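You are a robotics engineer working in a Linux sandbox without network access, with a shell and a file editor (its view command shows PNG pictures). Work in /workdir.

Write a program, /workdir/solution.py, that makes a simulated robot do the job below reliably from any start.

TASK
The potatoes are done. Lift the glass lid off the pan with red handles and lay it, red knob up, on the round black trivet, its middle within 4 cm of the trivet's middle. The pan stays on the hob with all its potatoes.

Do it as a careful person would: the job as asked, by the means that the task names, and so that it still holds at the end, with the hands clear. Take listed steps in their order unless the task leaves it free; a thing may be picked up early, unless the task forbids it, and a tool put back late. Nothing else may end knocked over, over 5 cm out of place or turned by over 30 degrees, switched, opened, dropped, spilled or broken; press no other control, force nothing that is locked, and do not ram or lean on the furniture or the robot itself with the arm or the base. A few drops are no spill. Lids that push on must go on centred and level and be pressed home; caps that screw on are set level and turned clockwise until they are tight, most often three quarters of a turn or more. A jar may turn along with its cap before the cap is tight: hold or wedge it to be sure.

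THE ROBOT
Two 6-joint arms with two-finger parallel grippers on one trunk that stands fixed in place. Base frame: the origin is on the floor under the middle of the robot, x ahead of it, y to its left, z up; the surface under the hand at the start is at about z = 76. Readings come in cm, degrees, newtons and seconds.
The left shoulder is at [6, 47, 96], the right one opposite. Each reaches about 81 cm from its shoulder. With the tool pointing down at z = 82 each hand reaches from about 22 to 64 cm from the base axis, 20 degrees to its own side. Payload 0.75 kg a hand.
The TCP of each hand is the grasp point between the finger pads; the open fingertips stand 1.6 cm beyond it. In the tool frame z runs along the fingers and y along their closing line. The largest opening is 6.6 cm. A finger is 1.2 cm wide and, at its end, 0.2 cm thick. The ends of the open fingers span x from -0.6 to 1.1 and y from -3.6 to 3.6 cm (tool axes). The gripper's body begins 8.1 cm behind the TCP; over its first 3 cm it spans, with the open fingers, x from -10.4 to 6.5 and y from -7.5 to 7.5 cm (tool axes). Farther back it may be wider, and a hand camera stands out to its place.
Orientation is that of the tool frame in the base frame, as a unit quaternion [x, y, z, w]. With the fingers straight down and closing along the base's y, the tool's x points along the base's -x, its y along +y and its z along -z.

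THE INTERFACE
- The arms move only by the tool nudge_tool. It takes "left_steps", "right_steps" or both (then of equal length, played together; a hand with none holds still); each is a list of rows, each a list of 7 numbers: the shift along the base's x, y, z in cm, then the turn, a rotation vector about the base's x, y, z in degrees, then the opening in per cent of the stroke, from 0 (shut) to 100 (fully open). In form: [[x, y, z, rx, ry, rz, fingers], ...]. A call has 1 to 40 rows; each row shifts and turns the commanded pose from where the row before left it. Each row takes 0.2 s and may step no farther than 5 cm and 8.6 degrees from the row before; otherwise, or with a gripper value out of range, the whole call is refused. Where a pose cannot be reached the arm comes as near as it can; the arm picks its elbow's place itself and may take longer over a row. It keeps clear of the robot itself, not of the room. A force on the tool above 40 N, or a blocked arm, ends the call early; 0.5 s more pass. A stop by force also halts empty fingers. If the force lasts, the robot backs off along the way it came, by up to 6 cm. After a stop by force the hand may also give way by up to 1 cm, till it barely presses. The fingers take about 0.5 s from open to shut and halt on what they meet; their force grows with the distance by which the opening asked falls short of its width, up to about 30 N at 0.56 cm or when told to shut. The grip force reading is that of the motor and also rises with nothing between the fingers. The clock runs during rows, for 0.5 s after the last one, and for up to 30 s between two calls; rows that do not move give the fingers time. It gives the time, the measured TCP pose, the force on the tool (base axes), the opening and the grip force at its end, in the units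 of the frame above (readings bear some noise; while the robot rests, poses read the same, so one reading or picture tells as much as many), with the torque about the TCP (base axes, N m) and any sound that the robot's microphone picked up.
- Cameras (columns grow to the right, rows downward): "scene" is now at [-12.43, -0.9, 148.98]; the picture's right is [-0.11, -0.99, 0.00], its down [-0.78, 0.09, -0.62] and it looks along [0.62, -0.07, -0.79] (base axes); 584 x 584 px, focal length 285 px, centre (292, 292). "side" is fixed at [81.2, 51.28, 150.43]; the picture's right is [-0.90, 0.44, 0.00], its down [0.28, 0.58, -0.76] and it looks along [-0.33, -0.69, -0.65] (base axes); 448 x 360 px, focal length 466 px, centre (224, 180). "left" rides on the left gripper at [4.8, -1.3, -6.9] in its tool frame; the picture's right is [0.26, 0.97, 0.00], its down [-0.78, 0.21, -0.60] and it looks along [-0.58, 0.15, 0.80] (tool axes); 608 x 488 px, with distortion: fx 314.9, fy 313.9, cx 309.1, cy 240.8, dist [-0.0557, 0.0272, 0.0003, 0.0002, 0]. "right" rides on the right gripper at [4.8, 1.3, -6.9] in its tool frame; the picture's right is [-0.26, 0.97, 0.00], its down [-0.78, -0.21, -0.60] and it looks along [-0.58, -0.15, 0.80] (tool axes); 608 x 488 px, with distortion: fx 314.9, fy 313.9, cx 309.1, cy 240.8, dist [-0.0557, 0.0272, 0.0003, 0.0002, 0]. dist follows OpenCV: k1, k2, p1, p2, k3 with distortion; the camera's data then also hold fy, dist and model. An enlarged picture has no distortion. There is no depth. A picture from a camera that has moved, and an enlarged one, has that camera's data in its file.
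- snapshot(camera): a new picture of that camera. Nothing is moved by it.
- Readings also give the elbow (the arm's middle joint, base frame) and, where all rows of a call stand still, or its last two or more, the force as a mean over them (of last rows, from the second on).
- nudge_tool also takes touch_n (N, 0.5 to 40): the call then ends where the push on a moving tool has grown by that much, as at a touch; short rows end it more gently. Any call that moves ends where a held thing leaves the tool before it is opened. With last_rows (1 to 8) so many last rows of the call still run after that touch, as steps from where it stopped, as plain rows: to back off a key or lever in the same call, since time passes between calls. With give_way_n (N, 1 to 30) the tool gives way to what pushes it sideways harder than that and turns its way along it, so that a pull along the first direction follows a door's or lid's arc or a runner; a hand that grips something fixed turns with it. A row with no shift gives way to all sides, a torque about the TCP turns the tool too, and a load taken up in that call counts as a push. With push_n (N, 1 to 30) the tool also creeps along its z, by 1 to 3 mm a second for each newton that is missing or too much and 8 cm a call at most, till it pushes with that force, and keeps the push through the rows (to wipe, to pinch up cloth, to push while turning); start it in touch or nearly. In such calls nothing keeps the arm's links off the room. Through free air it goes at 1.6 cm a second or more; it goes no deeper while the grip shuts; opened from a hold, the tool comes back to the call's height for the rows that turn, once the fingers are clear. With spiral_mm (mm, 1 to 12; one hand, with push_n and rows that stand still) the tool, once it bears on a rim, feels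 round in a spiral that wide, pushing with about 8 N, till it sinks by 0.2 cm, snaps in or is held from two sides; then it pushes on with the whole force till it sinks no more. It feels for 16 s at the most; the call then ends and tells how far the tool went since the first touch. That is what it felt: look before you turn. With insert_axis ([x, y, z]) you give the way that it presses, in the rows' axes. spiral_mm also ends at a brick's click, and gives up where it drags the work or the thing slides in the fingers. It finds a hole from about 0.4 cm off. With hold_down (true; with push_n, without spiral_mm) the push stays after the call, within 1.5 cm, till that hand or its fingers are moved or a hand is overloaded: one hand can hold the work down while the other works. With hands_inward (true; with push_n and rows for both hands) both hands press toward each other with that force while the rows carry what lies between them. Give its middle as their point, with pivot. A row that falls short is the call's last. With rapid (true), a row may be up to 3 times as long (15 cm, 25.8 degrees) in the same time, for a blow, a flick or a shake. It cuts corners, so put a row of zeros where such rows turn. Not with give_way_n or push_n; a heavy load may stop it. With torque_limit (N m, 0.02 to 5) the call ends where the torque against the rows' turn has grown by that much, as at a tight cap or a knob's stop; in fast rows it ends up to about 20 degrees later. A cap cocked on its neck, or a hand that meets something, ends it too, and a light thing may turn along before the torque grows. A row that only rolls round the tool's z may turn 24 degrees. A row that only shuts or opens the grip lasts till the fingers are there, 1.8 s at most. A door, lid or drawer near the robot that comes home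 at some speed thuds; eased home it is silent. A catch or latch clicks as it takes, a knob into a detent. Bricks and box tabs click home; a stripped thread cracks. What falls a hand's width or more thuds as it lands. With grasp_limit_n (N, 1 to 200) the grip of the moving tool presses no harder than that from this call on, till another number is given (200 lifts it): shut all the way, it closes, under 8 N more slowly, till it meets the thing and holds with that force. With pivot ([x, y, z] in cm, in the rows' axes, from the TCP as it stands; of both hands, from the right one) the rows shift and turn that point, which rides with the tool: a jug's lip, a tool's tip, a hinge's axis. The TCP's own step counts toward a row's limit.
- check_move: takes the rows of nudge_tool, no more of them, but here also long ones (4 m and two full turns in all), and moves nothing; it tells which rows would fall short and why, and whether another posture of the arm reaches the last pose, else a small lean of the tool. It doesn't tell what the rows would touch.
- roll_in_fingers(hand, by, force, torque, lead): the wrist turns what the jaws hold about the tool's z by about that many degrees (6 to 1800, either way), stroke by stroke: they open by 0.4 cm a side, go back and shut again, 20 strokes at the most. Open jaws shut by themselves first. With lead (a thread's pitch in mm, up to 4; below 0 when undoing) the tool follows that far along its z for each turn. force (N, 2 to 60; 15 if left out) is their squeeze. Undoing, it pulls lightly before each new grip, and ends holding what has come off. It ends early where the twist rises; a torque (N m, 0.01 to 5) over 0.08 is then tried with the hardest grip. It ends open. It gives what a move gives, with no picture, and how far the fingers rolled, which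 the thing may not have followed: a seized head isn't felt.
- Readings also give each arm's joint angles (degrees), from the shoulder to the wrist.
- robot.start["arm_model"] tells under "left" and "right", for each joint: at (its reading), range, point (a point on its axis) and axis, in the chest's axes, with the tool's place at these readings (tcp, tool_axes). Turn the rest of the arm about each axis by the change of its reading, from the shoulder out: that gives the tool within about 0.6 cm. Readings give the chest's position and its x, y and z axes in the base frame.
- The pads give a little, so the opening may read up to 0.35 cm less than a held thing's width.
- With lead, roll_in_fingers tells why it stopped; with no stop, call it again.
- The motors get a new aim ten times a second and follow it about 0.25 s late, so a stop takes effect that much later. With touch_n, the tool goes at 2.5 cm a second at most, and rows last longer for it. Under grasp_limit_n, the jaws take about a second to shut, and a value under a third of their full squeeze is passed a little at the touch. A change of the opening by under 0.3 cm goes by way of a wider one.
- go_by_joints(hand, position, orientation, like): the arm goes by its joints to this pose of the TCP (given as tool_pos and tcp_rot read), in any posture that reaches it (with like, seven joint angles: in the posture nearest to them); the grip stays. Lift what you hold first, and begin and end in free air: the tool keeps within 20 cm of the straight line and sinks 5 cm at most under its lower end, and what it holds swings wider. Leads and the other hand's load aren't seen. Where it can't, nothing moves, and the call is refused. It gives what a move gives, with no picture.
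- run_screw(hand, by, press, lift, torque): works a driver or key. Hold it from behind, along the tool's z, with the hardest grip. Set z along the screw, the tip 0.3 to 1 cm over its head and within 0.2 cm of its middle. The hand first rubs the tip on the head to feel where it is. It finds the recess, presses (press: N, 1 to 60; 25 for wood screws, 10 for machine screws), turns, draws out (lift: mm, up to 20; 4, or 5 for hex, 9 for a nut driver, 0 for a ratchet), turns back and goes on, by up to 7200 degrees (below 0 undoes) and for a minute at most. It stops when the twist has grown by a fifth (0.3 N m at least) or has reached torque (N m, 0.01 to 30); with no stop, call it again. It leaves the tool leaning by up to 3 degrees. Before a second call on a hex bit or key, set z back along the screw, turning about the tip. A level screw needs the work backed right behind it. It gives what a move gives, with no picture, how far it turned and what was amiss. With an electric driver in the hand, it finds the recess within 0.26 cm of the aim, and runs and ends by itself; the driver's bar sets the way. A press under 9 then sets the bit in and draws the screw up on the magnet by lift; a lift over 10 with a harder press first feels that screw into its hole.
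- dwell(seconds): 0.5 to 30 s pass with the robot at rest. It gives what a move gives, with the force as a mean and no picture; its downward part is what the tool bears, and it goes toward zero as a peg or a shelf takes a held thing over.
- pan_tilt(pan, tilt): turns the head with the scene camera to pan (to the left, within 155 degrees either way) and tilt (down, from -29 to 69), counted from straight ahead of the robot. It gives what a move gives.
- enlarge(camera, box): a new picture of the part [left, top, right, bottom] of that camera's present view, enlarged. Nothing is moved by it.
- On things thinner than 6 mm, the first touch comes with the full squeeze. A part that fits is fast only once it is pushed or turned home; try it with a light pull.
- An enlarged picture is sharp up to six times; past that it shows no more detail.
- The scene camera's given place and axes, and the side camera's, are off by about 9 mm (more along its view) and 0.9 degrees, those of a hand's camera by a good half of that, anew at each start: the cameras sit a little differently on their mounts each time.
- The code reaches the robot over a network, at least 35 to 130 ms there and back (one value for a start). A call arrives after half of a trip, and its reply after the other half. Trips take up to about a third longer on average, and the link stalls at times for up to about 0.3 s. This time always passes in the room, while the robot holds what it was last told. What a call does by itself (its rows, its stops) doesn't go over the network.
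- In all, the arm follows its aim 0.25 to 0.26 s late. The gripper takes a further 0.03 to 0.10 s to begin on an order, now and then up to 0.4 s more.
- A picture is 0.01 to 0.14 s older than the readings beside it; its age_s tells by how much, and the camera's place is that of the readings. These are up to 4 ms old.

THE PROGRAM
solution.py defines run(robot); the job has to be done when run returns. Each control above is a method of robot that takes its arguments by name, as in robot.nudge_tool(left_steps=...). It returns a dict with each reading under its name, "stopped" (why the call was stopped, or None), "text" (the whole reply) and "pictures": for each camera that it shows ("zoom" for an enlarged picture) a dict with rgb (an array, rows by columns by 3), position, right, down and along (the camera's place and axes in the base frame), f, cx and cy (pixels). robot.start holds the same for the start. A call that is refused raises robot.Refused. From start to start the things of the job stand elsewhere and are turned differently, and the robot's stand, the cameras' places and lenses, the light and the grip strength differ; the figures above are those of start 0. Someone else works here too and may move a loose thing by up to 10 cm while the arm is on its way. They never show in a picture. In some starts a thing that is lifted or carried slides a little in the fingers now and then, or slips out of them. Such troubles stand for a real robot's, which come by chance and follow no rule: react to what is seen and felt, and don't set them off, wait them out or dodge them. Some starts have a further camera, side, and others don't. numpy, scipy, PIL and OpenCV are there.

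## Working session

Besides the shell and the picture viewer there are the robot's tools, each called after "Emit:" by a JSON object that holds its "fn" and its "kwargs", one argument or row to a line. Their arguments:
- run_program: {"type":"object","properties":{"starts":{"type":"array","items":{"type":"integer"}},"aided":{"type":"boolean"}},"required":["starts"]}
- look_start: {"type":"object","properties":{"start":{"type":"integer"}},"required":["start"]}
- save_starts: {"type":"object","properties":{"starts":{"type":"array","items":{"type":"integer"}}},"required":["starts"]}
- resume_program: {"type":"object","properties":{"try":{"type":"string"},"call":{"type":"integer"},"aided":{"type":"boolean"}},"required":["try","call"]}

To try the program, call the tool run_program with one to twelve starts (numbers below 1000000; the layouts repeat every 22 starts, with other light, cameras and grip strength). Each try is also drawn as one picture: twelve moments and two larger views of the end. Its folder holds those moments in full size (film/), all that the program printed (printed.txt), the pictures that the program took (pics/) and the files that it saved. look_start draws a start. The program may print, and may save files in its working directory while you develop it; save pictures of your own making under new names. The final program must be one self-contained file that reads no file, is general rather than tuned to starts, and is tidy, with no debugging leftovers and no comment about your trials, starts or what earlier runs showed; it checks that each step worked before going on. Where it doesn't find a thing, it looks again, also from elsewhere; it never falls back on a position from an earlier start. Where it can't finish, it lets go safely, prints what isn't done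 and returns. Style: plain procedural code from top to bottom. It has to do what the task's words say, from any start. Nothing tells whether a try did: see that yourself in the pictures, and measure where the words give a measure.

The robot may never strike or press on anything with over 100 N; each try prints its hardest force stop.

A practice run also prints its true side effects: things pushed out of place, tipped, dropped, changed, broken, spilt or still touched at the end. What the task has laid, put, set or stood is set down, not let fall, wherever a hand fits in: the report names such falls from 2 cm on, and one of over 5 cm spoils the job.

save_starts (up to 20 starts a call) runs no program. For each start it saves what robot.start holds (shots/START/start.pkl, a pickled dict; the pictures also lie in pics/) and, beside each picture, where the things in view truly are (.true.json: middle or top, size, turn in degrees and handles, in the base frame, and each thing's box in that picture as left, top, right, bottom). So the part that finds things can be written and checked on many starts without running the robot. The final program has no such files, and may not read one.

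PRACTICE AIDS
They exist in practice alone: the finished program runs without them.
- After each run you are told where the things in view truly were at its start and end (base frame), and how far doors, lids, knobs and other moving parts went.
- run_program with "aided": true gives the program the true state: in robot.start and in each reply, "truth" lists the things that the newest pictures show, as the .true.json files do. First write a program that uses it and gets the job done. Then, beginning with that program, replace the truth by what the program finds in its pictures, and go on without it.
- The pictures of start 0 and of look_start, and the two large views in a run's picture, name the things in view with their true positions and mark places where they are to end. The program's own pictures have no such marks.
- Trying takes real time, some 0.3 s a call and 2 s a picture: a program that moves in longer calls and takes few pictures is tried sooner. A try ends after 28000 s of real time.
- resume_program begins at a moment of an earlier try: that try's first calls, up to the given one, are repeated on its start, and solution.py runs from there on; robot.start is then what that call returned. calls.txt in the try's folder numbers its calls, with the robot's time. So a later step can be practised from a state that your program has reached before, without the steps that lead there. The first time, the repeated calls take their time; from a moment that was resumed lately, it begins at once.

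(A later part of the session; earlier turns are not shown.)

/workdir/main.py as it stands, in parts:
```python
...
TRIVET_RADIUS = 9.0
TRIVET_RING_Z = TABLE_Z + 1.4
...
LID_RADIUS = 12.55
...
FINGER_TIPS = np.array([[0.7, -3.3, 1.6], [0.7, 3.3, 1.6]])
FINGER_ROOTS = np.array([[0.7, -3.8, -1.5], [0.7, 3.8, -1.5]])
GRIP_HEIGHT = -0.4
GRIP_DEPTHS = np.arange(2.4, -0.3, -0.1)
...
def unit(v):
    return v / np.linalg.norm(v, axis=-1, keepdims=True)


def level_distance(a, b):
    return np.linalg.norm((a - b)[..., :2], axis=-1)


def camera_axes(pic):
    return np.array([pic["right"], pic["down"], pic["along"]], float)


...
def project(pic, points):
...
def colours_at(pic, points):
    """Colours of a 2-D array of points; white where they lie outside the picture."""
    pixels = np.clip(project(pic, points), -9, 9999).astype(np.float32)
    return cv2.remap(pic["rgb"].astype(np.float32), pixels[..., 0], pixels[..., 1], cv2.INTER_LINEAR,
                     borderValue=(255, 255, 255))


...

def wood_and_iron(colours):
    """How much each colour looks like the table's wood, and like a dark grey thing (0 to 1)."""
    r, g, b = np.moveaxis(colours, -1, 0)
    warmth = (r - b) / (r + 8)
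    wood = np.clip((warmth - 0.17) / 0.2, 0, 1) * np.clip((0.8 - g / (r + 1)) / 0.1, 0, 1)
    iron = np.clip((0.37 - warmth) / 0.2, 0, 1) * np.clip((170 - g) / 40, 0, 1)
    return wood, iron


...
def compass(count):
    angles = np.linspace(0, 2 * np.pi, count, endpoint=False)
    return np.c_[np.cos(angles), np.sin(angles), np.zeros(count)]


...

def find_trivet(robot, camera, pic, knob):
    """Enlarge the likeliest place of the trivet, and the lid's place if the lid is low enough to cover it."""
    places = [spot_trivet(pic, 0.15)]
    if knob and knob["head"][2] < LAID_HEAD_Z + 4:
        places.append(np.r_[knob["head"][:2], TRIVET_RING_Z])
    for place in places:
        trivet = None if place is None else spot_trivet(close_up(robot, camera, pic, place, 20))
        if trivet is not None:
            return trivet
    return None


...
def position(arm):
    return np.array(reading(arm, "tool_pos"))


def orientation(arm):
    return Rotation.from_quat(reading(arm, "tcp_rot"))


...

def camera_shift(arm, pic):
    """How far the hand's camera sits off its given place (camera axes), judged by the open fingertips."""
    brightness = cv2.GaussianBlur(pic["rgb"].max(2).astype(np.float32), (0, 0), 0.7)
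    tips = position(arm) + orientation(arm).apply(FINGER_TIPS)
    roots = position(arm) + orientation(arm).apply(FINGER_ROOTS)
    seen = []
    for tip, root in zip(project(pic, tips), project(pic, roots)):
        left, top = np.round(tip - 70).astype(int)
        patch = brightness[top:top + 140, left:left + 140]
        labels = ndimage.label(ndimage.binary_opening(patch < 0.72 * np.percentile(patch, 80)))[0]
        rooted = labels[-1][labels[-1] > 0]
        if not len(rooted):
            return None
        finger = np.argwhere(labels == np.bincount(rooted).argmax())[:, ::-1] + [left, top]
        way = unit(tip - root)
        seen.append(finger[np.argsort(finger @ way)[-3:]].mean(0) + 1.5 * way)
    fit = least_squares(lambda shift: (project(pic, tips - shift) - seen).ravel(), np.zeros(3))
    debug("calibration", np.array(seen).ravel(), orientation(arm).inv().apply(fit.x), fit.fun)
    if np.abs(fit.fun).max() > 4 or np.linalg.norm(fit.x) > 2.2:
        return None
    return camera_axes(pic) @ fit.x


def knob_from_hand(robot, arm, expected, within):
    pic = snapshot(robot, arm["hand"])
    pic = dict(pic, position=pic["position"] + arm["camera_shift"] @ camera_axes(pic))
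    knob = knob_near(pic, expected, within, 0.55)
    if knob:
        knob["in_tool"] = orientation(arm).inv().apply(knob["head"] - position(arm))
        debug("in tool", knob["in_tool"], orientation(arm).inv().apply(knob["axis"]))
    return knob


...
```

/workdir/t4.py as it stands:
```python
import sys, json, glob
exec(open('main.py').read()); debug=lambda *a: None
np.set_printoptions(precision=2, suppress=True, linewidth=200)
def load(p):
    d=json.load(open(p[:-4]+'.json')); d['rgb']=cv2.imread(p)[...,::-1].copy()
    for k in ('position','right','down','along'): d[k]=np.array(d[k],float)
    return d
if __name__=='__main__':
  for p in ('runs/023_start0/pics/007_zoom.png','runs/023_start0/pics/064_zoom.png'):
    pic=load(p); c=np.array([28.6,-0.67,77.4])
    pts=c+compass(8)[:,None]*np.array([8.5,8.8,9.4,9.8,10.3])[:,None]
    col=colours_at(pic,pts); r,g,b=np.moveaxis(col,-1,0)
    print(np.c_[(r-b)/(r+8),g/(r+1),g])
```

View /workdir/m.png

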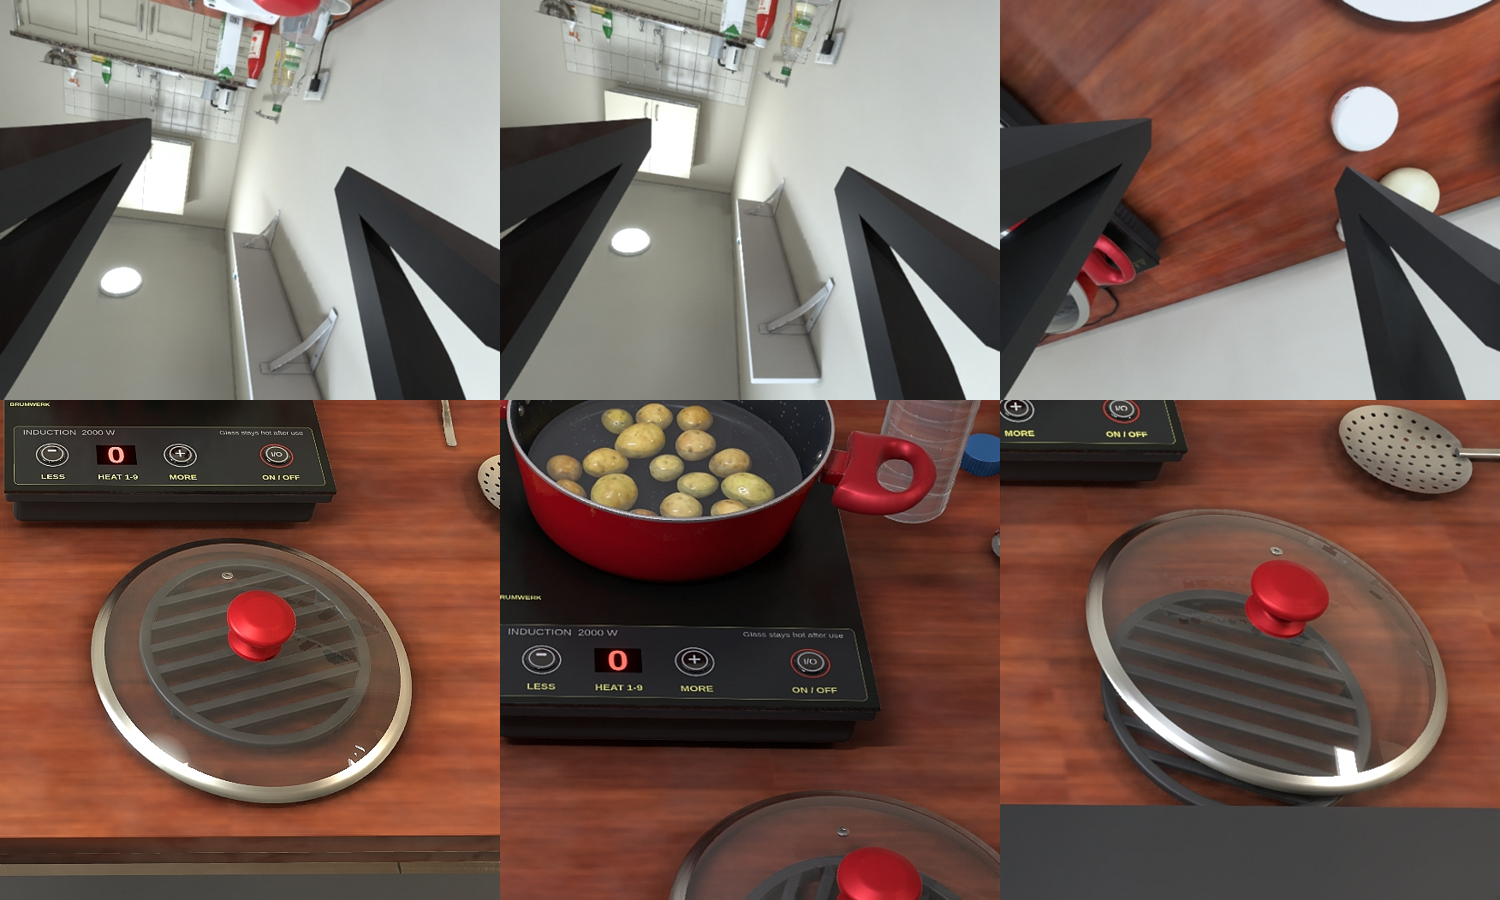

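```bash
cd /workdir; cat > t5.py <<'E'
exec(open('t4.py').read().split("if __name__")[0])
for p,c in (('runs/028_start12/pics/064_zoom.png',[38.6,-19.0,77.4]),('runs/028_start14/pics/059_zoom.png',[29.2,-32.3,77.4]),('runs/023_start0/pics/064_zoom.png',[28.6,-0.67,77.4])):
    pic=load(p); c=np.array(c)
    pts=c+compass(8)[:,None]*np.array([8.3,8.6,9.4,9.8])[:,None]
    col=colours_at(pic,pts); r,g,b=np.moveaxis(col,-1,0)
    print(np.c_[(r-b)/(r+8),g/(r+1),g])
E
python t5.py; ls runs/028_start12/pics | head -20; ls shots | tr '\n' ' '
```

```text
[[ 0.17  0.15  0.31  0.3   0.92  0.93  0.79  0.81 84.69 93.07 80.76 73.12]
 [ 0.16  0.13  0.35  0.35  0.92  0.95  0.75  0.76 98.52 92.98 84.61 84.95]
 [ 0.13  0.12  0.35  0.35  0.95  0.95  0.74  0.75 92.45 94.8  84.75 85.26]
 [ 0.11  0.05  0.35  0.37  0.94  0.96  0.73  0.71 83.78 98.41 68.76 76.46]
 [ 0.14  0.13  0.34  0.43  0.92  0.92  0.73  0.65 81.   71.73 64.45 73.97]
 [ 0.17  0.17  0.41  0.43  0.92  0.92  0.7   0.67 79.54 78.47 60.86 64.75]
 [ 0.21  0.24  0.36  0.38  0.9   0.89  0.78  0.76 95.54 95.72 79.19 82.  ]
 [ 0.13  0.16  0.39  0.4   0.94  0.92  0.73  0.73 97.9  88.32 78.33 80.07]]
[[  0.07   0.08   0.5    0.48   0.95   0.95   0.58   0.59  75.3   77.    65.53  69.88]
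 [  0.07   0.07   0.28   0.27   0.96   0.95   0.76   0.77  83.23  85.41  80.76  80.  ]
 [ -0.04  -0.01   0.39   0.55   1.02   0.98   0.64   0.52  65.03  48.42  52.86  55.  ]
 [  0.4    0.18  -0.06   0.37   0.59   0.8    1.     0.64  26.05  40.09  88.09  41.39]
 [  0.56   0.02   0.01   0.01   0.53   0.98   0.97   0.97  33.95  66.22  66.37  66.51]
 [  0.     0.     0.     0.17   1.     0.99   1.     0.94 255.   254.28 254.89 145.5 ]
 [  0.07   0.03   0.44   0.46   0.95   0.96   0.65   0.63  54.45  77.53  75.16  80.96]
 [  0.72   0.71   0.77   0.74   0.23   0.23   0.15   0.2   33.78  31.76  23.25  35.25]]
[[  0.74   0.07   0.42   0.45   0.22   0.97   0.66   0.65  36.84 103.4   99.72 107.62]
 [  0.08   0.04   0.42   0.42   0.96   0.98   0.67   0.67  93.41 111.64 108.7  111.4 ]
 [  0.04   0.02   0.33   0.33   0.98   0.99   0.73   0.73  99.38 107.41  86.63  87.38]
 [ -0.09  -0.08  -0.01  -0.01   1.04   1.03   0.97   0.98 170.47 174.1  163.91 185.09]
 [  0.07   0.04  -0.     0.     0.97   0.97   0.99   1.    97.83 103.14  78.6  255.  ]
 [  0.09   0.1    0.17   0.15   0.94   0.94   0.93   0.93  92.83  92.24 145.5  179.84]
 [  0.08   0.1    0.36   0.39   0.95   0.95   0.73   0.7  108.25  94.87  71.52  75.89]
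 [  0.09   0.08   0.44   0.42   0.94   0.96   0.64   0.67  75.35  86.4   69.04  85.38]]
000_left.json
000_left.png
000_right.json
000_right.png
000_scene.json
000_scene.png
000_side.json
000_side.png
005_scene.json
005_scene.png
006_zoom.json
006_zoom.png
007_zoom.json
007_zoom.png
008_zoom.json
008_zoom.png
009_scene.json
009_scene.png
011_right.json
011_right.png
0 1 10 11 12 13 14 15 16 17 18 19 2 20 21 22 23 24 25 26 27 28 29 3 30 31 32 33 34 35 36 37 38 39 4 5 6 7 8 9 
```

```bash
cd /workdir; python - <<'E'
s=open('main.py').read()
a=s.index("def wood_and_iron("); b=s.index("def find_trivet(")
new='''def greyness(colours):
    """Green over red: about 1 on grey things, 0.75 on the wood seen through the lid, 0.55 on the bare wood."""
    return np.minimum(colours[..., 1] / (colours[..., 0] + 1), 1.0)


def grey_against_wood(inside, outside):
    """How much the greyness on the two sides of an edge looks like a grey thing on the table (0 to 1)."""
    return np.clip(np.minimum.reduce([(inside - outside - 0.04) / 0.1, (inside - 0.78) / 0.08, (outside - 0.3) / 0.1]), 0, 1)


def level_grid(middle, reach, cell):
    steps = np.arange(-reach, reach, cell)
    x, y = np.meshgrid(steps, steps, indexing="ij")
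    return middle + np.dstack([x, y, 0 * x])


def compass(count):
    angles = np.linspace(0, 2 * np.pi, count, endpoint=False)
    return np.c_[np.cos(angles), np.sin(angles), np.zeros(count)]


def find_ring(pic, near, within, radius, brightest, cell=0.4):
    """The middle of the best level, grey ring on the wood, and the share of its outer edge that was seen."""
    grid = level_grid(near, within + radius + 2, cell)
    colours = colours_at(pic, grid)
    outside = greyness(colours)
    inside = outside * (colours[..., 1] < brightest)
    score = np.zeros_like(outside)
    for way in compass(48)[:24, :2]:
        ends = [grey_against_wood(np.roll(inside, np.round(end * (radius - 0.5) / cell).astype(int), (0, 1)),
                                  np.roll(outside, np.round(end * (radius + 0.9) / cell).astype(int), (0, 1)))
                for end in (way, -way)]
        score += np.minimum(*ends) + 0.25 * np.maximum(*ends)
    score[level_distance(grid, near) > within] = 0
    middle = grid[np.unravel_index(score.argmax(), score.shape)]

    ways = compass(180)
    points = middle + ways[:, None] * np.arange(radius - 1.6, radius + 1.7, 0.05)[:, None]
    colours = colours_at(pic, points)
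    inside = ndimage.uniform_filter1d(greyness(colours) * (colours[..., 1] < brightest), 9, axis=1, origin=4)
    outside = ndimage.uniform_filter1d(greyness(colours), 11, axis=1, origin=-5)
    step = (inside - outside) * (grey_against_wood(inside, outside) > 0.5)
    edge = points[np.arange(len(ways)), step.argmax(1)][step.max(1) > 0]
    if len(edge) < 25:
        return middle, 0.0
    fit = least_squares(lambda c: np.linalg.norm(edge[:, :2] - c, axis=1) - radius, middle[:2], loss="cauchy", f_scale=0.2)
    debug("ring", radius, fit.x, round(float(score.max() / 30), 2), round(np.sum(np.abs(fit.fun) < 0.35) / len(ways), 2))
    return np.r_[fit.x, middle[2]], np.sum(np.abs(fit.fun) < 0.35) / len(ways)


def spot_trivet(pic, least_seen=0.4):
    middle, seen = find_ring(pic, np.array([35.0, 0.0, TRIVET_RING_Z]), 60, TRIVET_RADIUS, 150)
    return middle if seen > least_seen else None


'''
s=s[:a]+new+s[b:]
open('main.py','w').write(s)
E
cat > t6.py <<'E'
exec(open('t4.py').read().split("if __name__")[0])
import re,os,time
out=[]
def debug(*a): out.append(a)
tr={}
for n in range(40):
    for f in glob.glob(f'shots/{n}/pics/*.true.json'):
        for t in json.load(open(f)) if isinstance(json.load(open(f)),list) else json.load(open(f)).get('things',[]):
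            if t['name']=='trivet': tr[n%22]=np.array(t['centre'])
print(len(tr))
fs=[]
for d in sorted(glob.glob('runs/02[348]_*')):
    n=int(d.split('start')[1])
    fs+=[(f,n) for f in sorted(glob.glob(d+'/pics/*.png')) if re.search('scene|zoom',f) and not f.endswith('000_scene.png')]
for f,n in fs:
    pic=load(f); t=np.r_[tr[n%22][:2],77.4]; px=project(pic,t)
    if not (px>60).all() or not (px<524).all(): tag='out'
    else: tag=''
    out.clear(); t0=time.time()
    m,seen=find_ring(pic, np.array([35.0, 0.0, TRIVET_RING_Z]), 60, TRIVET_RADIUS, 150)
    print(f[5:].replace('/pics/',' '),tag,(m-t)[:2].round(1),out[0][3:] if out else '',round(time.time()-t0,1))
E
python t6.py 2>&1 | sed 's/np.float64//' | column -c 200
```

```text
bash: column: command not found
```

```bash
cd /workdir; python t6.py 2>&1 | sed 's/np.float64//; s/.png//; s/_start/ /' | paste - - 
```

```text
22	023 0 005_scene  [-1.  -0.5] (0.72, (0.89)) 0.1
023 0 006_zoom out [ 58.5 -19.3] (0.09, (0.17)) 0.1	023 0 007_zoom  [-1.  -0.6] (0.83, (0.99)) 0.1
023 0 008_scene  [-1.  -0.5] (0.72, (0.89)) 0.1	023 0 040_scene  [-0.9 -0.5] (0.54, (0.73)) 0.1
023 0 041_zoom  [-0.9 -0.6] (0.54, (0.78)) 0.1	023 0 044_zoom  [-0.9 -0.6] (0.66, (0.86)) 0.1
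023 0 063_scene  [-0.8 -0.5] (0.44, (0.58)) 0.1	023 0 064_zoom  [-0.7 -0.6] (0.53, (0.73)) 0.1
023 0 066_scene  [-0.6 -1.1] (0.45, (0.59)) 0.1	023 0 068_scene  [-0.6 -0. ] (0.45, (0.6)) 0.1
023 0 073_zoom  [ 0.3 -2. ] (0.66, (0.63)) 0.1	023 4 005_scene  [-0.2  0.3] (0.78, (1.0)) 0.1
023 4 006_zoom out [59.5  6.5] (0.09, (0.11)) 0.1	023 4 007_zoom  [-0.2  0.1] (1.0, (0.98)) 0.1
023 4 008_scene  [-0.2  0.2] (0.72, (1.0)) 0.1	023 4 079_scene  [-0.   0.4] (0.82, (0.93)) 0.1
023 4 080_zoom  [ 6.4 12.2] (0.18, (0.15)) 0.1	023 4 081_zoom  [-0.2  0.2] (0.97, (0.95)) 0.1
024 2 006_scene  [-0.2 -1.1] (0.62, (0.85)) 0.1	024 2 007_zoom out [56.8 15.4] (0.15, (0.24)) 0.1
024 2 008_zoom  [-0.3 -1.3] (1.0, (0.99)) 0.1	024 2 009_scene  [-0.2 -1.2] (0.6, (0.82)) 0.1
024 2 051_scene  [-0.2 -1.1] (0.6, (0.78)) 0.1	024 2 052_zoom out [56.7 15.3] (0.13, (0.23)) 0.1
024 2 053_zoom  [-0.3 -1.3] (1.0, (0.99)) 0.1	024 4 005_scene  [-0.2  0.3] (0.76, (0.99)) 0.1
024 4 006_zoom out [59.6  6.4] (0.09, (0.12)) 0.1	024 4 007_zoom  [-0.2  0.1] (1.0, (0.99)) 0.1
024 4 008_scene  [-0.2  0.2] (0.74, (0.99)) 0.1	024 4 039_scene  [-0.1  0.2] (0.72, (0.86)) 0.1
024 4 040_zoom  [-0.2  0.2] (0.7, (0.89)) 0.1	024 4 059_scene  [0.  0.3] (0.9, (0.83)) 0.0
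024 4 060_zoom  [-0.1  0.1] (0.93, (0.91)) 0.1	024 4 061_zoom  [-0.1  0.1] (0.92, (0.9)) 0.1
028 1 005_scene  [-0.3 -0.2] (0.35, (0.57)) 0.0	028 1 006_zoom out [60.6 -5.6] (0.11, (0.18)) 0.1
028 1 007_zoom  [-0.2 -0.3] (0.76, (0.98)) 0.1	028 1 008_scene  [-0.3 -0.2] (0.35, (0.57)) 0.1
028 1 041_scene  [-0.3 -0.2] (0.35, (0.54)) 0.1	028 1 042_zoom out [61.  -4.6] (0.09, (0.22)) 0.1
028 1 043_zoom  [-0.2 -0.3] (0.73, (0.98)) 0.1	028 12 005_scene  [-0.3  1.8] (0.27, (0.51)) 0.1
028 12 006_zoom out [19.8  0.8] (0.15, (0.15)) 0.1	028 12 007_zoom out [53.1 10.8] (0.07, (0.09)) 0.1
028 12 008_zoom  [-0.8  1.6] (0.92, (1.0)) 0.1	028 12 009_scene  [-0.3  1.8] (0.27, (0.49)) 0.1
028 12 040_scene  [-0.4  1.8] (0.36, (0.44)) 0.1	028 12 041_zoom  [-0.8  1.6] (0.44, (0.74)) 0.1
028 12 044_zoom  [-0.7  1.6] (0.5, (0.75)) 0.1	028 12 061_scene  [-0.4  1.7] (0.9, (0.47)) 0.1
028 12 062_zoom  [-0.7  1.6] (0.99, (0.98)) 0.1	028 12 063_zoom  [-0.7  1.6] (0.99, (0.97)) 0.1
028 12 064_zoom  [-0.7  1.6] (0.99, (0.96)) 0.1	028 12 066_scene  [-0.8  1.6] (0.95, (0.59)) 0.1
028 12 067_zoom  [-1.1  1.5] (1.0, (0.98)) 0.1	028 12 068_zoom  [-1.1  1.5] (0.99, (0.97)) 0.1
028 12 070_scene  [0.1 1.5] (0.87, (0.47)) 0.1	028 12 071_zoom  [-0.2  1.4] (0.97, (0.97)) 0.1
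028 12 073_zoom  [-0.4  1.1] (0.74, (0.72)) 0.1	028 12 077_zoom  [2.2 6. ] (0.3, (0.38)) 0.1
028 12 078_zoom  [2.  5.9] (0.29, (0.39)) 0.1	028 12 083_zoom out [23.3 22. ] (0.16, (0.12)) 0.1
028 12 084_zoom out [-0.7  1.2] (0.18, (0.43)) 0.1	028 13 005_scene  [0.7 0.7] (0.57, (0.71)) 0.1
028 13 006_zoom out [24.7 43.4]  0.1	028 13 007_zoom  [0.5 0.6] (1.0, (0.96)) 0.1
028 13 008_scene  [0.7 0.8] (0.61, (0.76)) 0.1	028 13 022_scene  [0.7 0.8] (0.59, (0.73)) 0.1
028 13 023_zoom out [24.7 43.4]  0.1	028 13 024_zoom  [0.5 0.6] (1.0, (0.97)) 0.1
028 14 007_scene  [ 0.6 -3. ] (0.59, (0.67)) 0.1	028 14 008_zoom out [52.5  2.6] (0.11, (0.11)) 0.1
028 14 009_zoom  [ 0.9 -3.3] (0.7, (0.65)) 0.1	028 14 010_scene  [ 0.6 -3. ] (0.6, (0.69)) 0.1
028 14 038_scene  [ 0.7 -3.1] (0.6, (0.68)) 0.1	028 14 039_zoom  [ 0.9 -3.3] (0.62, (0.62)) 0.1
028 14 056_scene  [ 0.7 -3. ] (0.43, (0.39)) 0.1	028 14 057_zoom  [ 1.1 -3.5] (0.28, (0.42)) 0.1
028 14 058_zoom out [29.9  3.4] (0.21, (0.27)) 0.1	028 14 059_zoom  [ 1.1 -3.4] (0.43, (0.42)) 0.1
028 2 007_scene  [-0.2 -1.2] (0.51, (0.85)) 0.1	028 2 008_zoom out [56.8 15.4] (0.13, (0.24)) 0.1
028 2 009_zoom  [-0.3 -1.4] (1.0, (0.99)) 0.1	028 2 010_scene  [-0.2 -1.1] (0.51, (0.85)) 0.1
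028 2 041_scene  [-0.2 -1.3] (0.61, (0.81)) 0.1	028 2 042_zoom  [-0.3 -1.3] (0.7, (0.87)) 0.1
028 2 045_zoom  [-0.3 -1.3] (0.59, (0.79)) 0.1	028 2 064_scene  [-0.1 -1.2] (0.9, (0.46)) 0.1
028 2 065_zoom  [-0.2 -1.4] (0.97, (0.86)) 0.1	028 2 066_zoom  [-0.2 -1.4] (0.96, (0.89)) 0.1
028 20 005_scene  [ 1.8 -1.5] (0.56, (0.69)) 0.1	028 20 006_zoom out [30.4  2. ] (0.21, (0.26)) 0.1
028 20 007_zoom out [64.3 13. ] (0.11, (0.24)) 0.1	028 20 008_zoom  [ 1.9 -1.7] (0.71, (0.81)) 0.1
028 20 009_scene  [ 1.8 -1.4] (0.53, (0.7)) 0.1	028 20 045_scene  [ 1.9 -1.5] (0.59, (0.76)) 0.1
028 20 046_zoom  [ 2.  -1.7] (0.59, (0.77)) 0.1	028 20 049_zoom  [ 2.  -1.7] (0.61, (0.74)) 0.0
028 20 067_scene  [ 2.1 -1.5] (0.36, (0.45)) 0.0	028 20 068_zoom  [ 2.2 -1.8] (0.49, (0.54)) 0.1
028 20 069_zoom out [30.6  2. ] (0.22, (0.26)) 0.1	
```

```bash
cd /workdir; cat > t7.py <<'E'
exec(open('t6.py').read().split("fs=[]")[0])
res=[]
for n in range(40):
    pic=load(f'shots/{n}/pics/000_scene.png'); t=np.r_[tr[n%22][:2],77.4]
    out.clear(); m,seen=find_ring(pic, np.array([35.0, 0.0, TRIVET_RING_Z]), 60, TRIVET_RADIUS, 150)
    res.append(f"{n}:{np.linalg.norm(m-t):.0f}/{seen:.2f}")
print(*res)
for f,near in (('028_start14/pics/039_zoom',[32.0,-32.6,88.55]),('028_start20/pics/046_zoom',[33.1,-22.4,87.8]),('028_start20/pics/049_zoom',[32.2,-20.9,87.5]),('024_start4/pics/040_zoom',[32.4,-10.6,87.15]),('023_start0/pics/041_zoom',[30.7,-0.9,88.5]),('028_start12/pics/041_zoom',[38,-20,87.5]),('028_start2/pics/042_zoom',[32,-17,87.5]),
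   ('028_start14/pics/059_zoom',[32.0,-32.6,77.6]),('028_start20/pics/068_zoom',[32.0,-20.6,77.6]),('028_start12/pics/064_zoom',[38,-20,77.6]),('024_start4/pics/061_zoom',[32,-11,77.6]),('023_start0/pics/064_zoom',[32,0,77.6])):
    out.clear(); find_ring(load('runs/'+f+'.png'),np.array(near),7,LID_RADIUS,256); print(f,out)
E
python t7.py | sed 's/np.float64//'; grep -h " rim \|  trivet" runs/028_start12/log.txt runs/028_start2/log.txt | head -30 | grep rim
```

```text
22
0:1/0.90 1:0/0.48 2:1/0.64 3:0/0.46 4:0/0.97 5:2/0.41 6:1/1.00 7:1/0.57 8:26/0.22 9:2/0.62 10:2/0.81 11:25/0.20 12:2/0.54 13:1/0.88 14:3/0.67 15:1/0.67 16:2/0.69 17:2/0.33 18:57/0.24 19:2/0.46 20:3/0.51 21:1/0.89 22:2/0.97 23:2/0.93 24:25/0.28 25:2/0.56 26:1/0.80 27:1/0.81 28:1/0.48 29:2/0.93 30:1/0.99 31:1/0.61 32:1/0.76 33:3/0.37 34:2/0.74 35:2/0.96 36:1/0.73 37:1/0.51 38:1/0.32 39:2/0.98
028_start14/pics/039_zoom [('ring', 12.55, array([ 33.89, -35.94]), 0.33, (0.41))]
028_start20/pics/046_zoom [('ring', 12.55, array([ 33.53, -23.98]), 0.4, (0.57))]
028_start20/pics/049_zoom [('ring', 12.55, array([ 32.64, -22.48]), 0.44, (0.54))]
024_start4/pics/040_zoom [('ring', 12.55, array([ 32.99, -10.02]), 0.44, (0.54))]
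023_start0/pics/041_zoom [('ring', 12.55, array([28.93, -1.37]), 0.68, (0.64))]
028_start12/pics/041_zoom [('ring', 12.55, array([ 37.27, -17.74]), 0.44, (0.47))]
028_start2/pics/042_zoom [('ring', 12.55, array([ 31.61, -19.36]), 0.48, (0.59))]
028_start14/pics/059_zoom [('ring', 12.55, array([ 33.57, -35.48]), 0.33, (0.49))]
028_start20/pics/068_zoom [('ring', 12.55, array([ 33.4 , -22.54]), 0.36, (0.49))]
028_start12/pics/064_zoom [('ring', 12.55, array([ 37.76, -18.36]), 0.41, (0.53))]
024_start4/pics/061_zoom [('ring', 12.55, array([ 32.57, -10.66]), 0.51, (0.57))]
023_start0/pics/064_zoom [('ring', 12.55, array([30.67, -0.27]), 0.47, (0.47))]
      rim [ 36.89 -17.47  88.13] [-1.31  1.74  0.  ] 0.39444444444444443
      rim [ 37.17 -18.35  87.54] [-1.3   1.74  0.  ] 0.38333333333333336
      rim [ 31.35 -19.2   88.06] [-0.54 -0.71  0.  ] 0.5388888888888889
      rim [ 30.9  -18.4   87.45] [-0.56 -0.81  0.  ] 0.5444444444444444
```

```bash
cd /workdir; cat > t8.py <<'E'
exec(open('t4.py').read().split("if __name__")[0])
import re
from PIL import Image
fs=[]
for d in sorted(glob.glob('runs/02[348]_*')+glob.glob('runs/01[0-7]_*')):
    p=[f for f in sorted(glob.glob(d+'/pics/*.png')) if re.search('(left|right).png',f) and '/000_' not in f]
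    if p: fs.append(p[0])
fs+=['runs/028_start13/pics/013_left.png','runs/028_start13/pics/015_left.png']
tiles=[]; seenk=set()
for f in fs:
    pic=load(f); br=cv2.GaussianBlur(pic["rgb"].max(2).astype(np.float32),(0,0),0.7)
    row=[]
    for x,y in ((190,205),(420,165)) if 'right' in f else ((190,160),(420,205)):
        p=br[y-70:y+70,x-70:x+70]; row.append(np.percentile(p,[3,10,15,25,35,50,80]).astype(int))
    k=f.split('start')[1].split('/')[0]
    if k in seenk and k!='13': continue
    seenk.add(k); print(f[5:],*row)
    tiles.append(cv2.resize(pic['rgb'][80:300,100:520],None,fx=0.9,fy=0.9))
while len(tiles)%4: tiles.append(0*tiles[0])
Image.fromarray(np.vstack([np.hstack(tiles[i:i+4]) for i in range(0,len(tiles),4)])).save('m.png')
E
python t8.py
```

```text
010_start0/pics/010_right.png [127 163 218 219 220 221 223] [ 36  43  59 179 189 208 231]
010_start4/pics/011_right.png [ 49  65  66  70 198 200 208] [ 43  49  52 220 226 231 239]
024_start2/pics/012_right.png [ 76  92 170 173 174 175 178] [ 24  28  43 157 176 182 192]
028_start1/pics/011_right.png [ 78  81 170 173 175 176 180] [ 31  37  41  98 189 195 204]
028_start12/pics/011_right.png [ 54 121 127 135 207 208 211] [ 33  44  47 130 197 202 214]
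028_start13/pics/010_left.png [ 44  49  52 107 146 168 214] [ 54  56  59 199 202 205 210]
028_start14/pics/012_right.png [ 37  88 145 172 173 175 177] [ 30  37  41 180 187 190 196]
028_start20/pics/011_right.png [ 33  51  52  56 148 151 158] [ 11  30  32  36 168 172 179]
028_start13/pics/013_left.png [ 44  49  52 100 117 145 254] [ 57  69  74 181 205 207 211]
028_start13/pics/015_left.png [ 40  43  45  86 127 150 183] [ 47  53  55 132 178 182 189]
```

View /workdir/m.png

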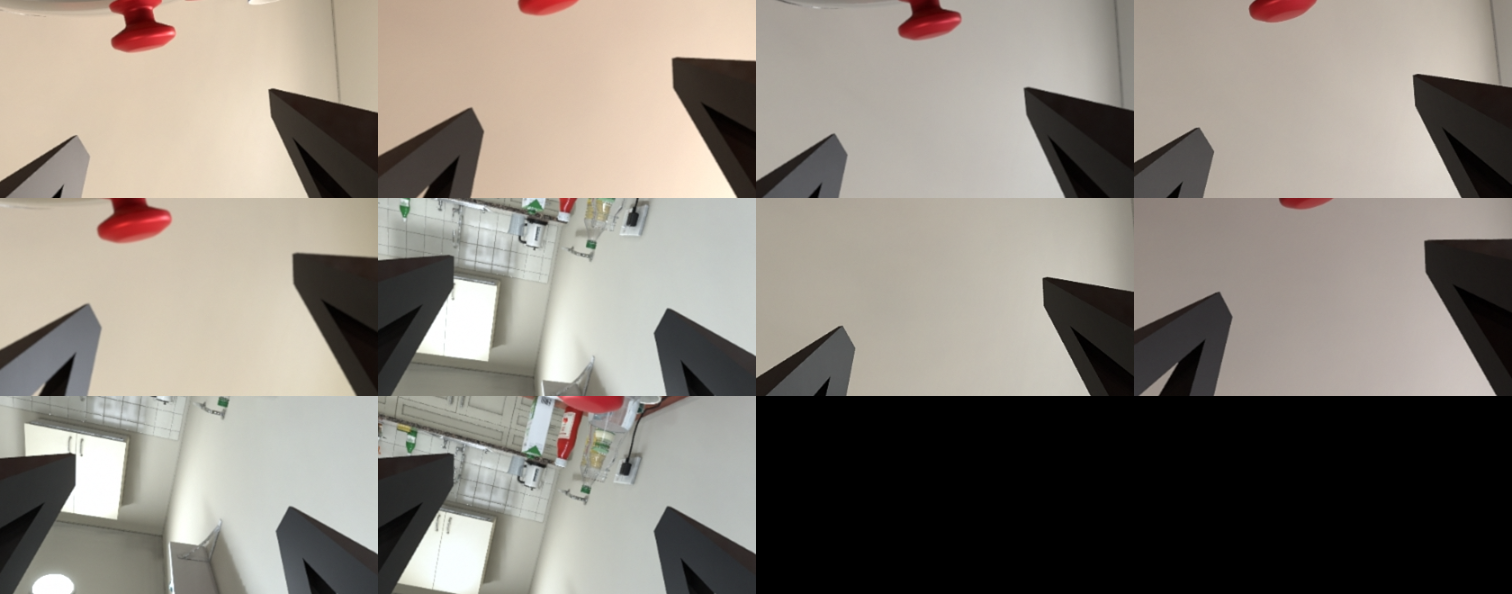

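```bash
cd /workdir; cat > t9.py <<'E'
exec(open('t8.py').read().split("tiles=[]")[0])
for f in fs:
    if 'right' not in f: continue
    log=f.split('/pics')[0]+'/log.txt'
    try: cal=[l for l in open(log) if 'calibration' in l][0]
    except Exception: continue
    seen=np.array(re.findall(r'-?\d+\.\d*',cal)[:4],float).reshape(2,2)
    pic=load(f); br=cv2.GaussianBlur(pic["rgb"].max(2).astype(np.float32),(0,0),0.7)
    res=[]
    for s in seen:
        x,y=np.round(s).astype(int); p=br[y-60:y+61,x-60:x+61]
        m=(p<0.8*np.percentile(p,80)).astype(np.uint8)
        c=max(cv2.findContours(m,cv2.RETR_EXTERNAL,cv2.CHAIN_APPROX_NONE)[0],key=len)
        res.append((cv2.approxPolyDP(c,2.0,True)[:,0]+[x-60,y-60]-s).round().astype(int).tolist())
    print(f[5:17],round(pic['f']),res)
E
python t9.py
```

```text
010_start0/p 315 [[[0, 1], [-60, 36], [-60, 60], [6, 60], [13, 23]], [[1, 0], [4, 31], [17, 59], [60, 60], [60, 10], [9, -1]]]
010_start4/p 315 [[[0, 1], [-4, 0], [-59, 29], [-60, 60], [5, 60], [12, 25]], [[1, 0], [1, 32], [17, 60], [60, 60], [60, 2]]]
017_start0/p 315 [[[0, 1], [-60, 36], [-60, 60], [6, 60], [13, 23]], [[1, 0], [4, 31], [17, 59], [60, 60], [60, 10], [9, -1]]]
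017_start4/p 315 [[[0, 1], [-4, 0], [-59, 29], [-60, 60], [5, 60], [12, 25]], [[1, 0], [1, 32], [17, 60], [60, 60], [60, 2]]]
023_start0/p 315 [[[0, 1], [-60, 36], [-60, 60], [6, 60], [13, 23]], [[1, 0], [4, 31], [17, 59], [60, 60], [60, 10], [9, -1]]]
023_start4/p 315 [[[0, 1], [-4, 0], [-59, 29], [-60, 60], [5, 60], [12, 25]], [[1, 0], [1, 32], [17, 60], [60, 60], [60, 2]]]
024_start2/p 315 [[[0, 1], [-6, 1], [-59, 34], [-60, 60], [5, 60], [13, 23]], [[1, 0], [3, 30], [17, 60], [60, 60], [60, 11], [7, -1]]]
024_start4/p 315 [[[0, 1], [-4, 0], [-59, 29], [-60, 60], [5, 60], [12, 25]], [[1, 0], [1, 32], [17, 60], [60, 60], [60, 2]]]
028_start1/p 315 [[[0, 1], [-6, 1], [-58, 30], [-60, 60], [7, 60], [15, 26]], [[1, 0], [3, 35], [16, 60], [60, 60], [60, 6], [12, -1]]]
028_start12/ 315 [[[-2, -1], [-60, 28], [-60, 60], [5, 60], [12, 25]], [[2, 0], [1, 31], [16, 60], [60, 60], [60, 2]]]
028_start14/ 315 [[[-1, 0], [-6, 0], [-60, 34], [-60, 60], [6, 60], [12, 23]], [[1, 0], [1, 31], [16, 60], [60, 60], [60, 9]]]
028_start2/p 315 [[[0, 1], [-6, 1], [-59, 34], [-60, 60], [5, 60], [13, 23]], [[1, 0], [3, 30], [17, 60], [60, 60], [60, 11], [7, -1]]]
028_start20/ 315 [[[0, 1], [-5, 0], [-59, 25], [-60, 60], [5, 60], [13, 27]], [[60, -2], [1, 1], [2, 33], [17, 60], [60, 60]]]
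```

```bash
cd /workdir; python - <<'E'
s=open('main.py').read()
s=s.replace("""FINGER_ROOTS = np.array([[0.7, -3.8, -1.5], [0.7, 3.8, -1.5]])
""","""FINGER_OUTLINES = [[(-32, 16), (-4, 0), (0, 1), (13, 24), (9, 46)],  # pixels from the tips, in the right hand's camera
                   [(12, 51), (2, 32), (1, 0), (32, 2)]]
""")
a=s.index("def camera_shift("); b=s.index("def knob_from_hand(")
s=s[:a]+'''def find_fingertip(pic, near, corners, mirror):
    """The pixel around near at which the outline best parts a dark finger from its background, or None."""
    brightness = np.log(cv2.GaussianBlur(pic["rgb"].max(2).astype(np.float32), (0, 0), 0.8) + 10)
    places = np.round(near) + np.mgrid[-55:56, -55:56].reshape(2, -1).T
    contrasts = []
    for a, b in zip(np.array(corners[:-1]), np.array(corners[1:])):
        outward = 2.0 * unit(b - a)[::-1] * [1, -1]
        for point in np.linspace(a, b, int(np.linalg.norm(b - a) / 3) + 2)[1:-1]:
            outside, inside = (ndimage.map_coordinates(brightness, (places + p * mirror).T[::-1], order=1)
                               for p in (point + outward, point - outward))
            contrasts.append(np.tanh((outside - inside) / 0.3))
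    score = np.mean(contrasts, axis=0)
    debug("fingertip", round(float(score.max()), 2))
    return places[score > 0.95 * score.max()].mean(0) if score.max() > 0.4 else None


def camera_shift(arm, pic):
    """How far the hand's camera sits off its given place (camera axes), judged by the open fingertips."""
    tips = position(arm) + orientation(arm).apply(FINGER_TIPS * [1, -arm["side"], 1])
    seen = [find_fingertip(pic, near, corners, [-arm["side"], 1])
            for near, corners in zip(project(pic, tips), FINGER_OUTLINES)]
    if any(tip is None for tip in seen):
        return None
    fit = least_squares(lambda shift: (project(pic, tips - shift) - seen).ravel(), np.zeros(3))
    debug("calibration", np.array(seen).ravel(), orientation(arm).inv().apply(fit.x), fit.fun)
    if np.abs(fit.fun).max() > 5 or np.linalg.norm(fit.x) > 2.5:
        return None
    return camera_axes(pic) @ fit.x


'''+s[b:]
open('main.py','w').write(s)
E
cat > t9.py <<'E'
exec(open('t8.py').read().split("tiles=[]")[0])
import pickle,time
out=[]
def debug(*a): out.append(a[1:])
done=set()
for f in fs:
    k=f.split('start')[1].split('/')[0]
    if k in done and k!='13': continue
    done.add(k)
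    pic=load(f); mirror=[1,1] if 'right' in f else [-1,1]
    near=[(190,200),(420,165)] if 'right' in f else [(420,200),(190,165)]
    out.clear(); t=time.time()
    tips=[find_fingertip(pic,np.array(n),c,mirror) for n,c in zip(near,FINGER_OUTLINES)]
    try: cal=[l for l in open(f.split('/pics')[0]+'/log.txt') if 'calibration' in l][0][18:50]
    except Exception: cal=''
    print(f[5:17],*tips,out,cal,round(time.time()-t,2))
for n in range(12):
    st=pickle.load(open(f'shots/{n}/start.pkl','rb'))
    for hand,side in (('left',1),('right',-1)):
        out.clear(); r=camera_shift({'hand':hand,'side':side,'now':st},st['pictures'][hand]); print(n,hand,r is not None,*[o if len(o)==1 else o[1:] for o in out])
E
python t9.py
```

```text
010_start0/p [186.4 229.8] [398.89 179.78] [(0.84,), (1.0,)] [184.9  229.13 397.15 179.08] [0 0.12
010_start4/p [203.72 199.89] [425.83 143.13] [(1.0,), (1.0,)] [204.91 198.8  425.82 144.08] [- 0.11
024_start2/p [188.2 228.5] [398.33 178.33] [(0.98,), (0.99,)] [187.9  227.8  396.82 177.07] [0 0.1
028_start1/p [174.4 221.2] [409.12 162.47] [(0.98,), (1.0,)] [172.9  221.14 409.15 163.07] [- 0.12
028_start12/ [199. 197.] [424. 141.] [(0.95,), (1.0,)] [199.91 197.81 424.15 141.08] [- 0.11
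028_start13/ [419.94 202.69] [185.17 143.42] [(1.0,), (0.99,)] [248.82 165.71 420.11 201.79] [  0.11
028_start14/ [196.82 221.82] [417.72 168.44] [(0.98,), (1.0,)] [196.91 221.81 417.83 168.06] [0 0.1
028_start20/ [195.  183.5] [421.29 125.64] [(0.99,), (1.0,)] [195.91 183.8  421.18 127.04] [- 0.09
028_start13/ [419.93 202.53] [185.25 143.35] [(1.0,), (1.0,)] [248.82 165.71 420.11 201.79] [  0.09
028_start13/ [419.93 202.53] [185.71 143.64] [(1.0,), (0.99,)] [248.82 165.71 420.11 201.79] [  0.1
0 left True (1.0,) (0.93,) (array([ 0.22,  0.29, -0.57]), array([ 0.49, -1.98, -0.42,  1.79]))
0 right True (0.93,) (0.46,) (array([0.31, 0.58, 0.52]), array([-0.33, -1.4 ,  0.29,  1.25]))
1 left True (1.0,) (0.89,) (array([ 0.02, -0.44, -0.26]), array([ 0.36, -1.46, -0.31,  1.32]))
1 right True (0.98,) (0.98,) (array([-0.41,  0.42,  1.1 ]), array([-0.21, -0.83,  0.17,  0.74]))
2 left True (1.0,) (0.86,) (array([ 0.35, -0.32, -0.09]), array([-0.24,  0.98,  0.21, -0.88]))
2 right True (0.86,) (0.96,) (array([0.4 , 0.56, 0.37]), array([-0.24, -1.02,  0.21,  0.92]))
3 left True (0.99,) (0.91,) (array([-0.62, -0.1 ,  0.22]), array([ 0.54, -2.1 , -0.45,  1.88]))
3 right True (0.94,) (0.98,) (array([-0.75,  0.21, -0.15]), array([-0.58, -2.2 ,  0.48,  1.98]))
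4 left True (1.0,) (0.93,) (array([ 0.63, -0.2 , -0.69]), array([ 0.25, -1.03, -0.21,  0.93]))
4 right True (0.96,) (0.99,) (array([-0.38, -0.3 ,  0.18]), array([-0.26, -1.01,  0.22,  0.91]))
5 left True (1.0,) (0.73,) (array([-0.44,  0.31, -0.3 ]), array([ 0.26, -1.  , -0.22,  0.91]))
5 right False (0.99,) (0.61,) (array([ 0.15,  0.48, -1.85]), array([-1.73, -6.6 ,  1.49,  6.04]))
6 left True (1.0,) (0.57,) (array([-0.23,  0.42,  0.19]), array([ 0.31, -1.24, -0.26,  1.12]))
6 right True (0.97,) (0.97,) (array([ 0.08,  0.4 , -0.08]), array([ 0.02,  0.07, -0.01, -0.06]))
7 left True (1.0,) (0.69,) (array([-0.58,  0.42,  0.77]), array([ 0.8 , -3.17, -0.67,  2.83]))
7 right True (0.95,) (0.58,) (array([-0.33,  0.06,  0.25]), array([-0.49, -1.93,  0.41,  1.74]))
8 left False (1.0,) (0.47,) (array([-0.33, -0.17, -1.97]), array([  6.81, -25.69,  -5.84,  23.53]))
8 right True (0.97,) (0.96,) (array([0.02, 0.07, 0.01]), array([-0.28, -1.14,  0.24,  1.03]))
9 left True (1.0,) (0.85,) (array([-0.24, -0.1 , -0.01]), array([ 0.59, -2.35, -0.5 ,  2.12]))
9 right True (0.97,) (0.94,) (array([-0.39,  0.58,  0.17]), array([ 0.02,  0.08, -0.02, -0.07]))
10 left True (1.0,) (0.96,) (array([-0.13,  0.09, -0.29]), array([ 0.61, -2.47, -0.53,  2.24]))
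10 right True (0.95,) (0.88,) (array([-0.47, -0.52,  0.42]), array([-0.73, -2.89,  0.61,  2.6 ]))
11 left True (1.0,) (0.94,) (array([-0.26,  0.24, -0.07]), array([ 0.37, -1.45, -0.32,  1.32]))
11 right True (0.89,) (0.87,) (array([ 0.32,  0.09, -0.12]), array([-0.31, -1.29,  0.27,  1.17]))
```

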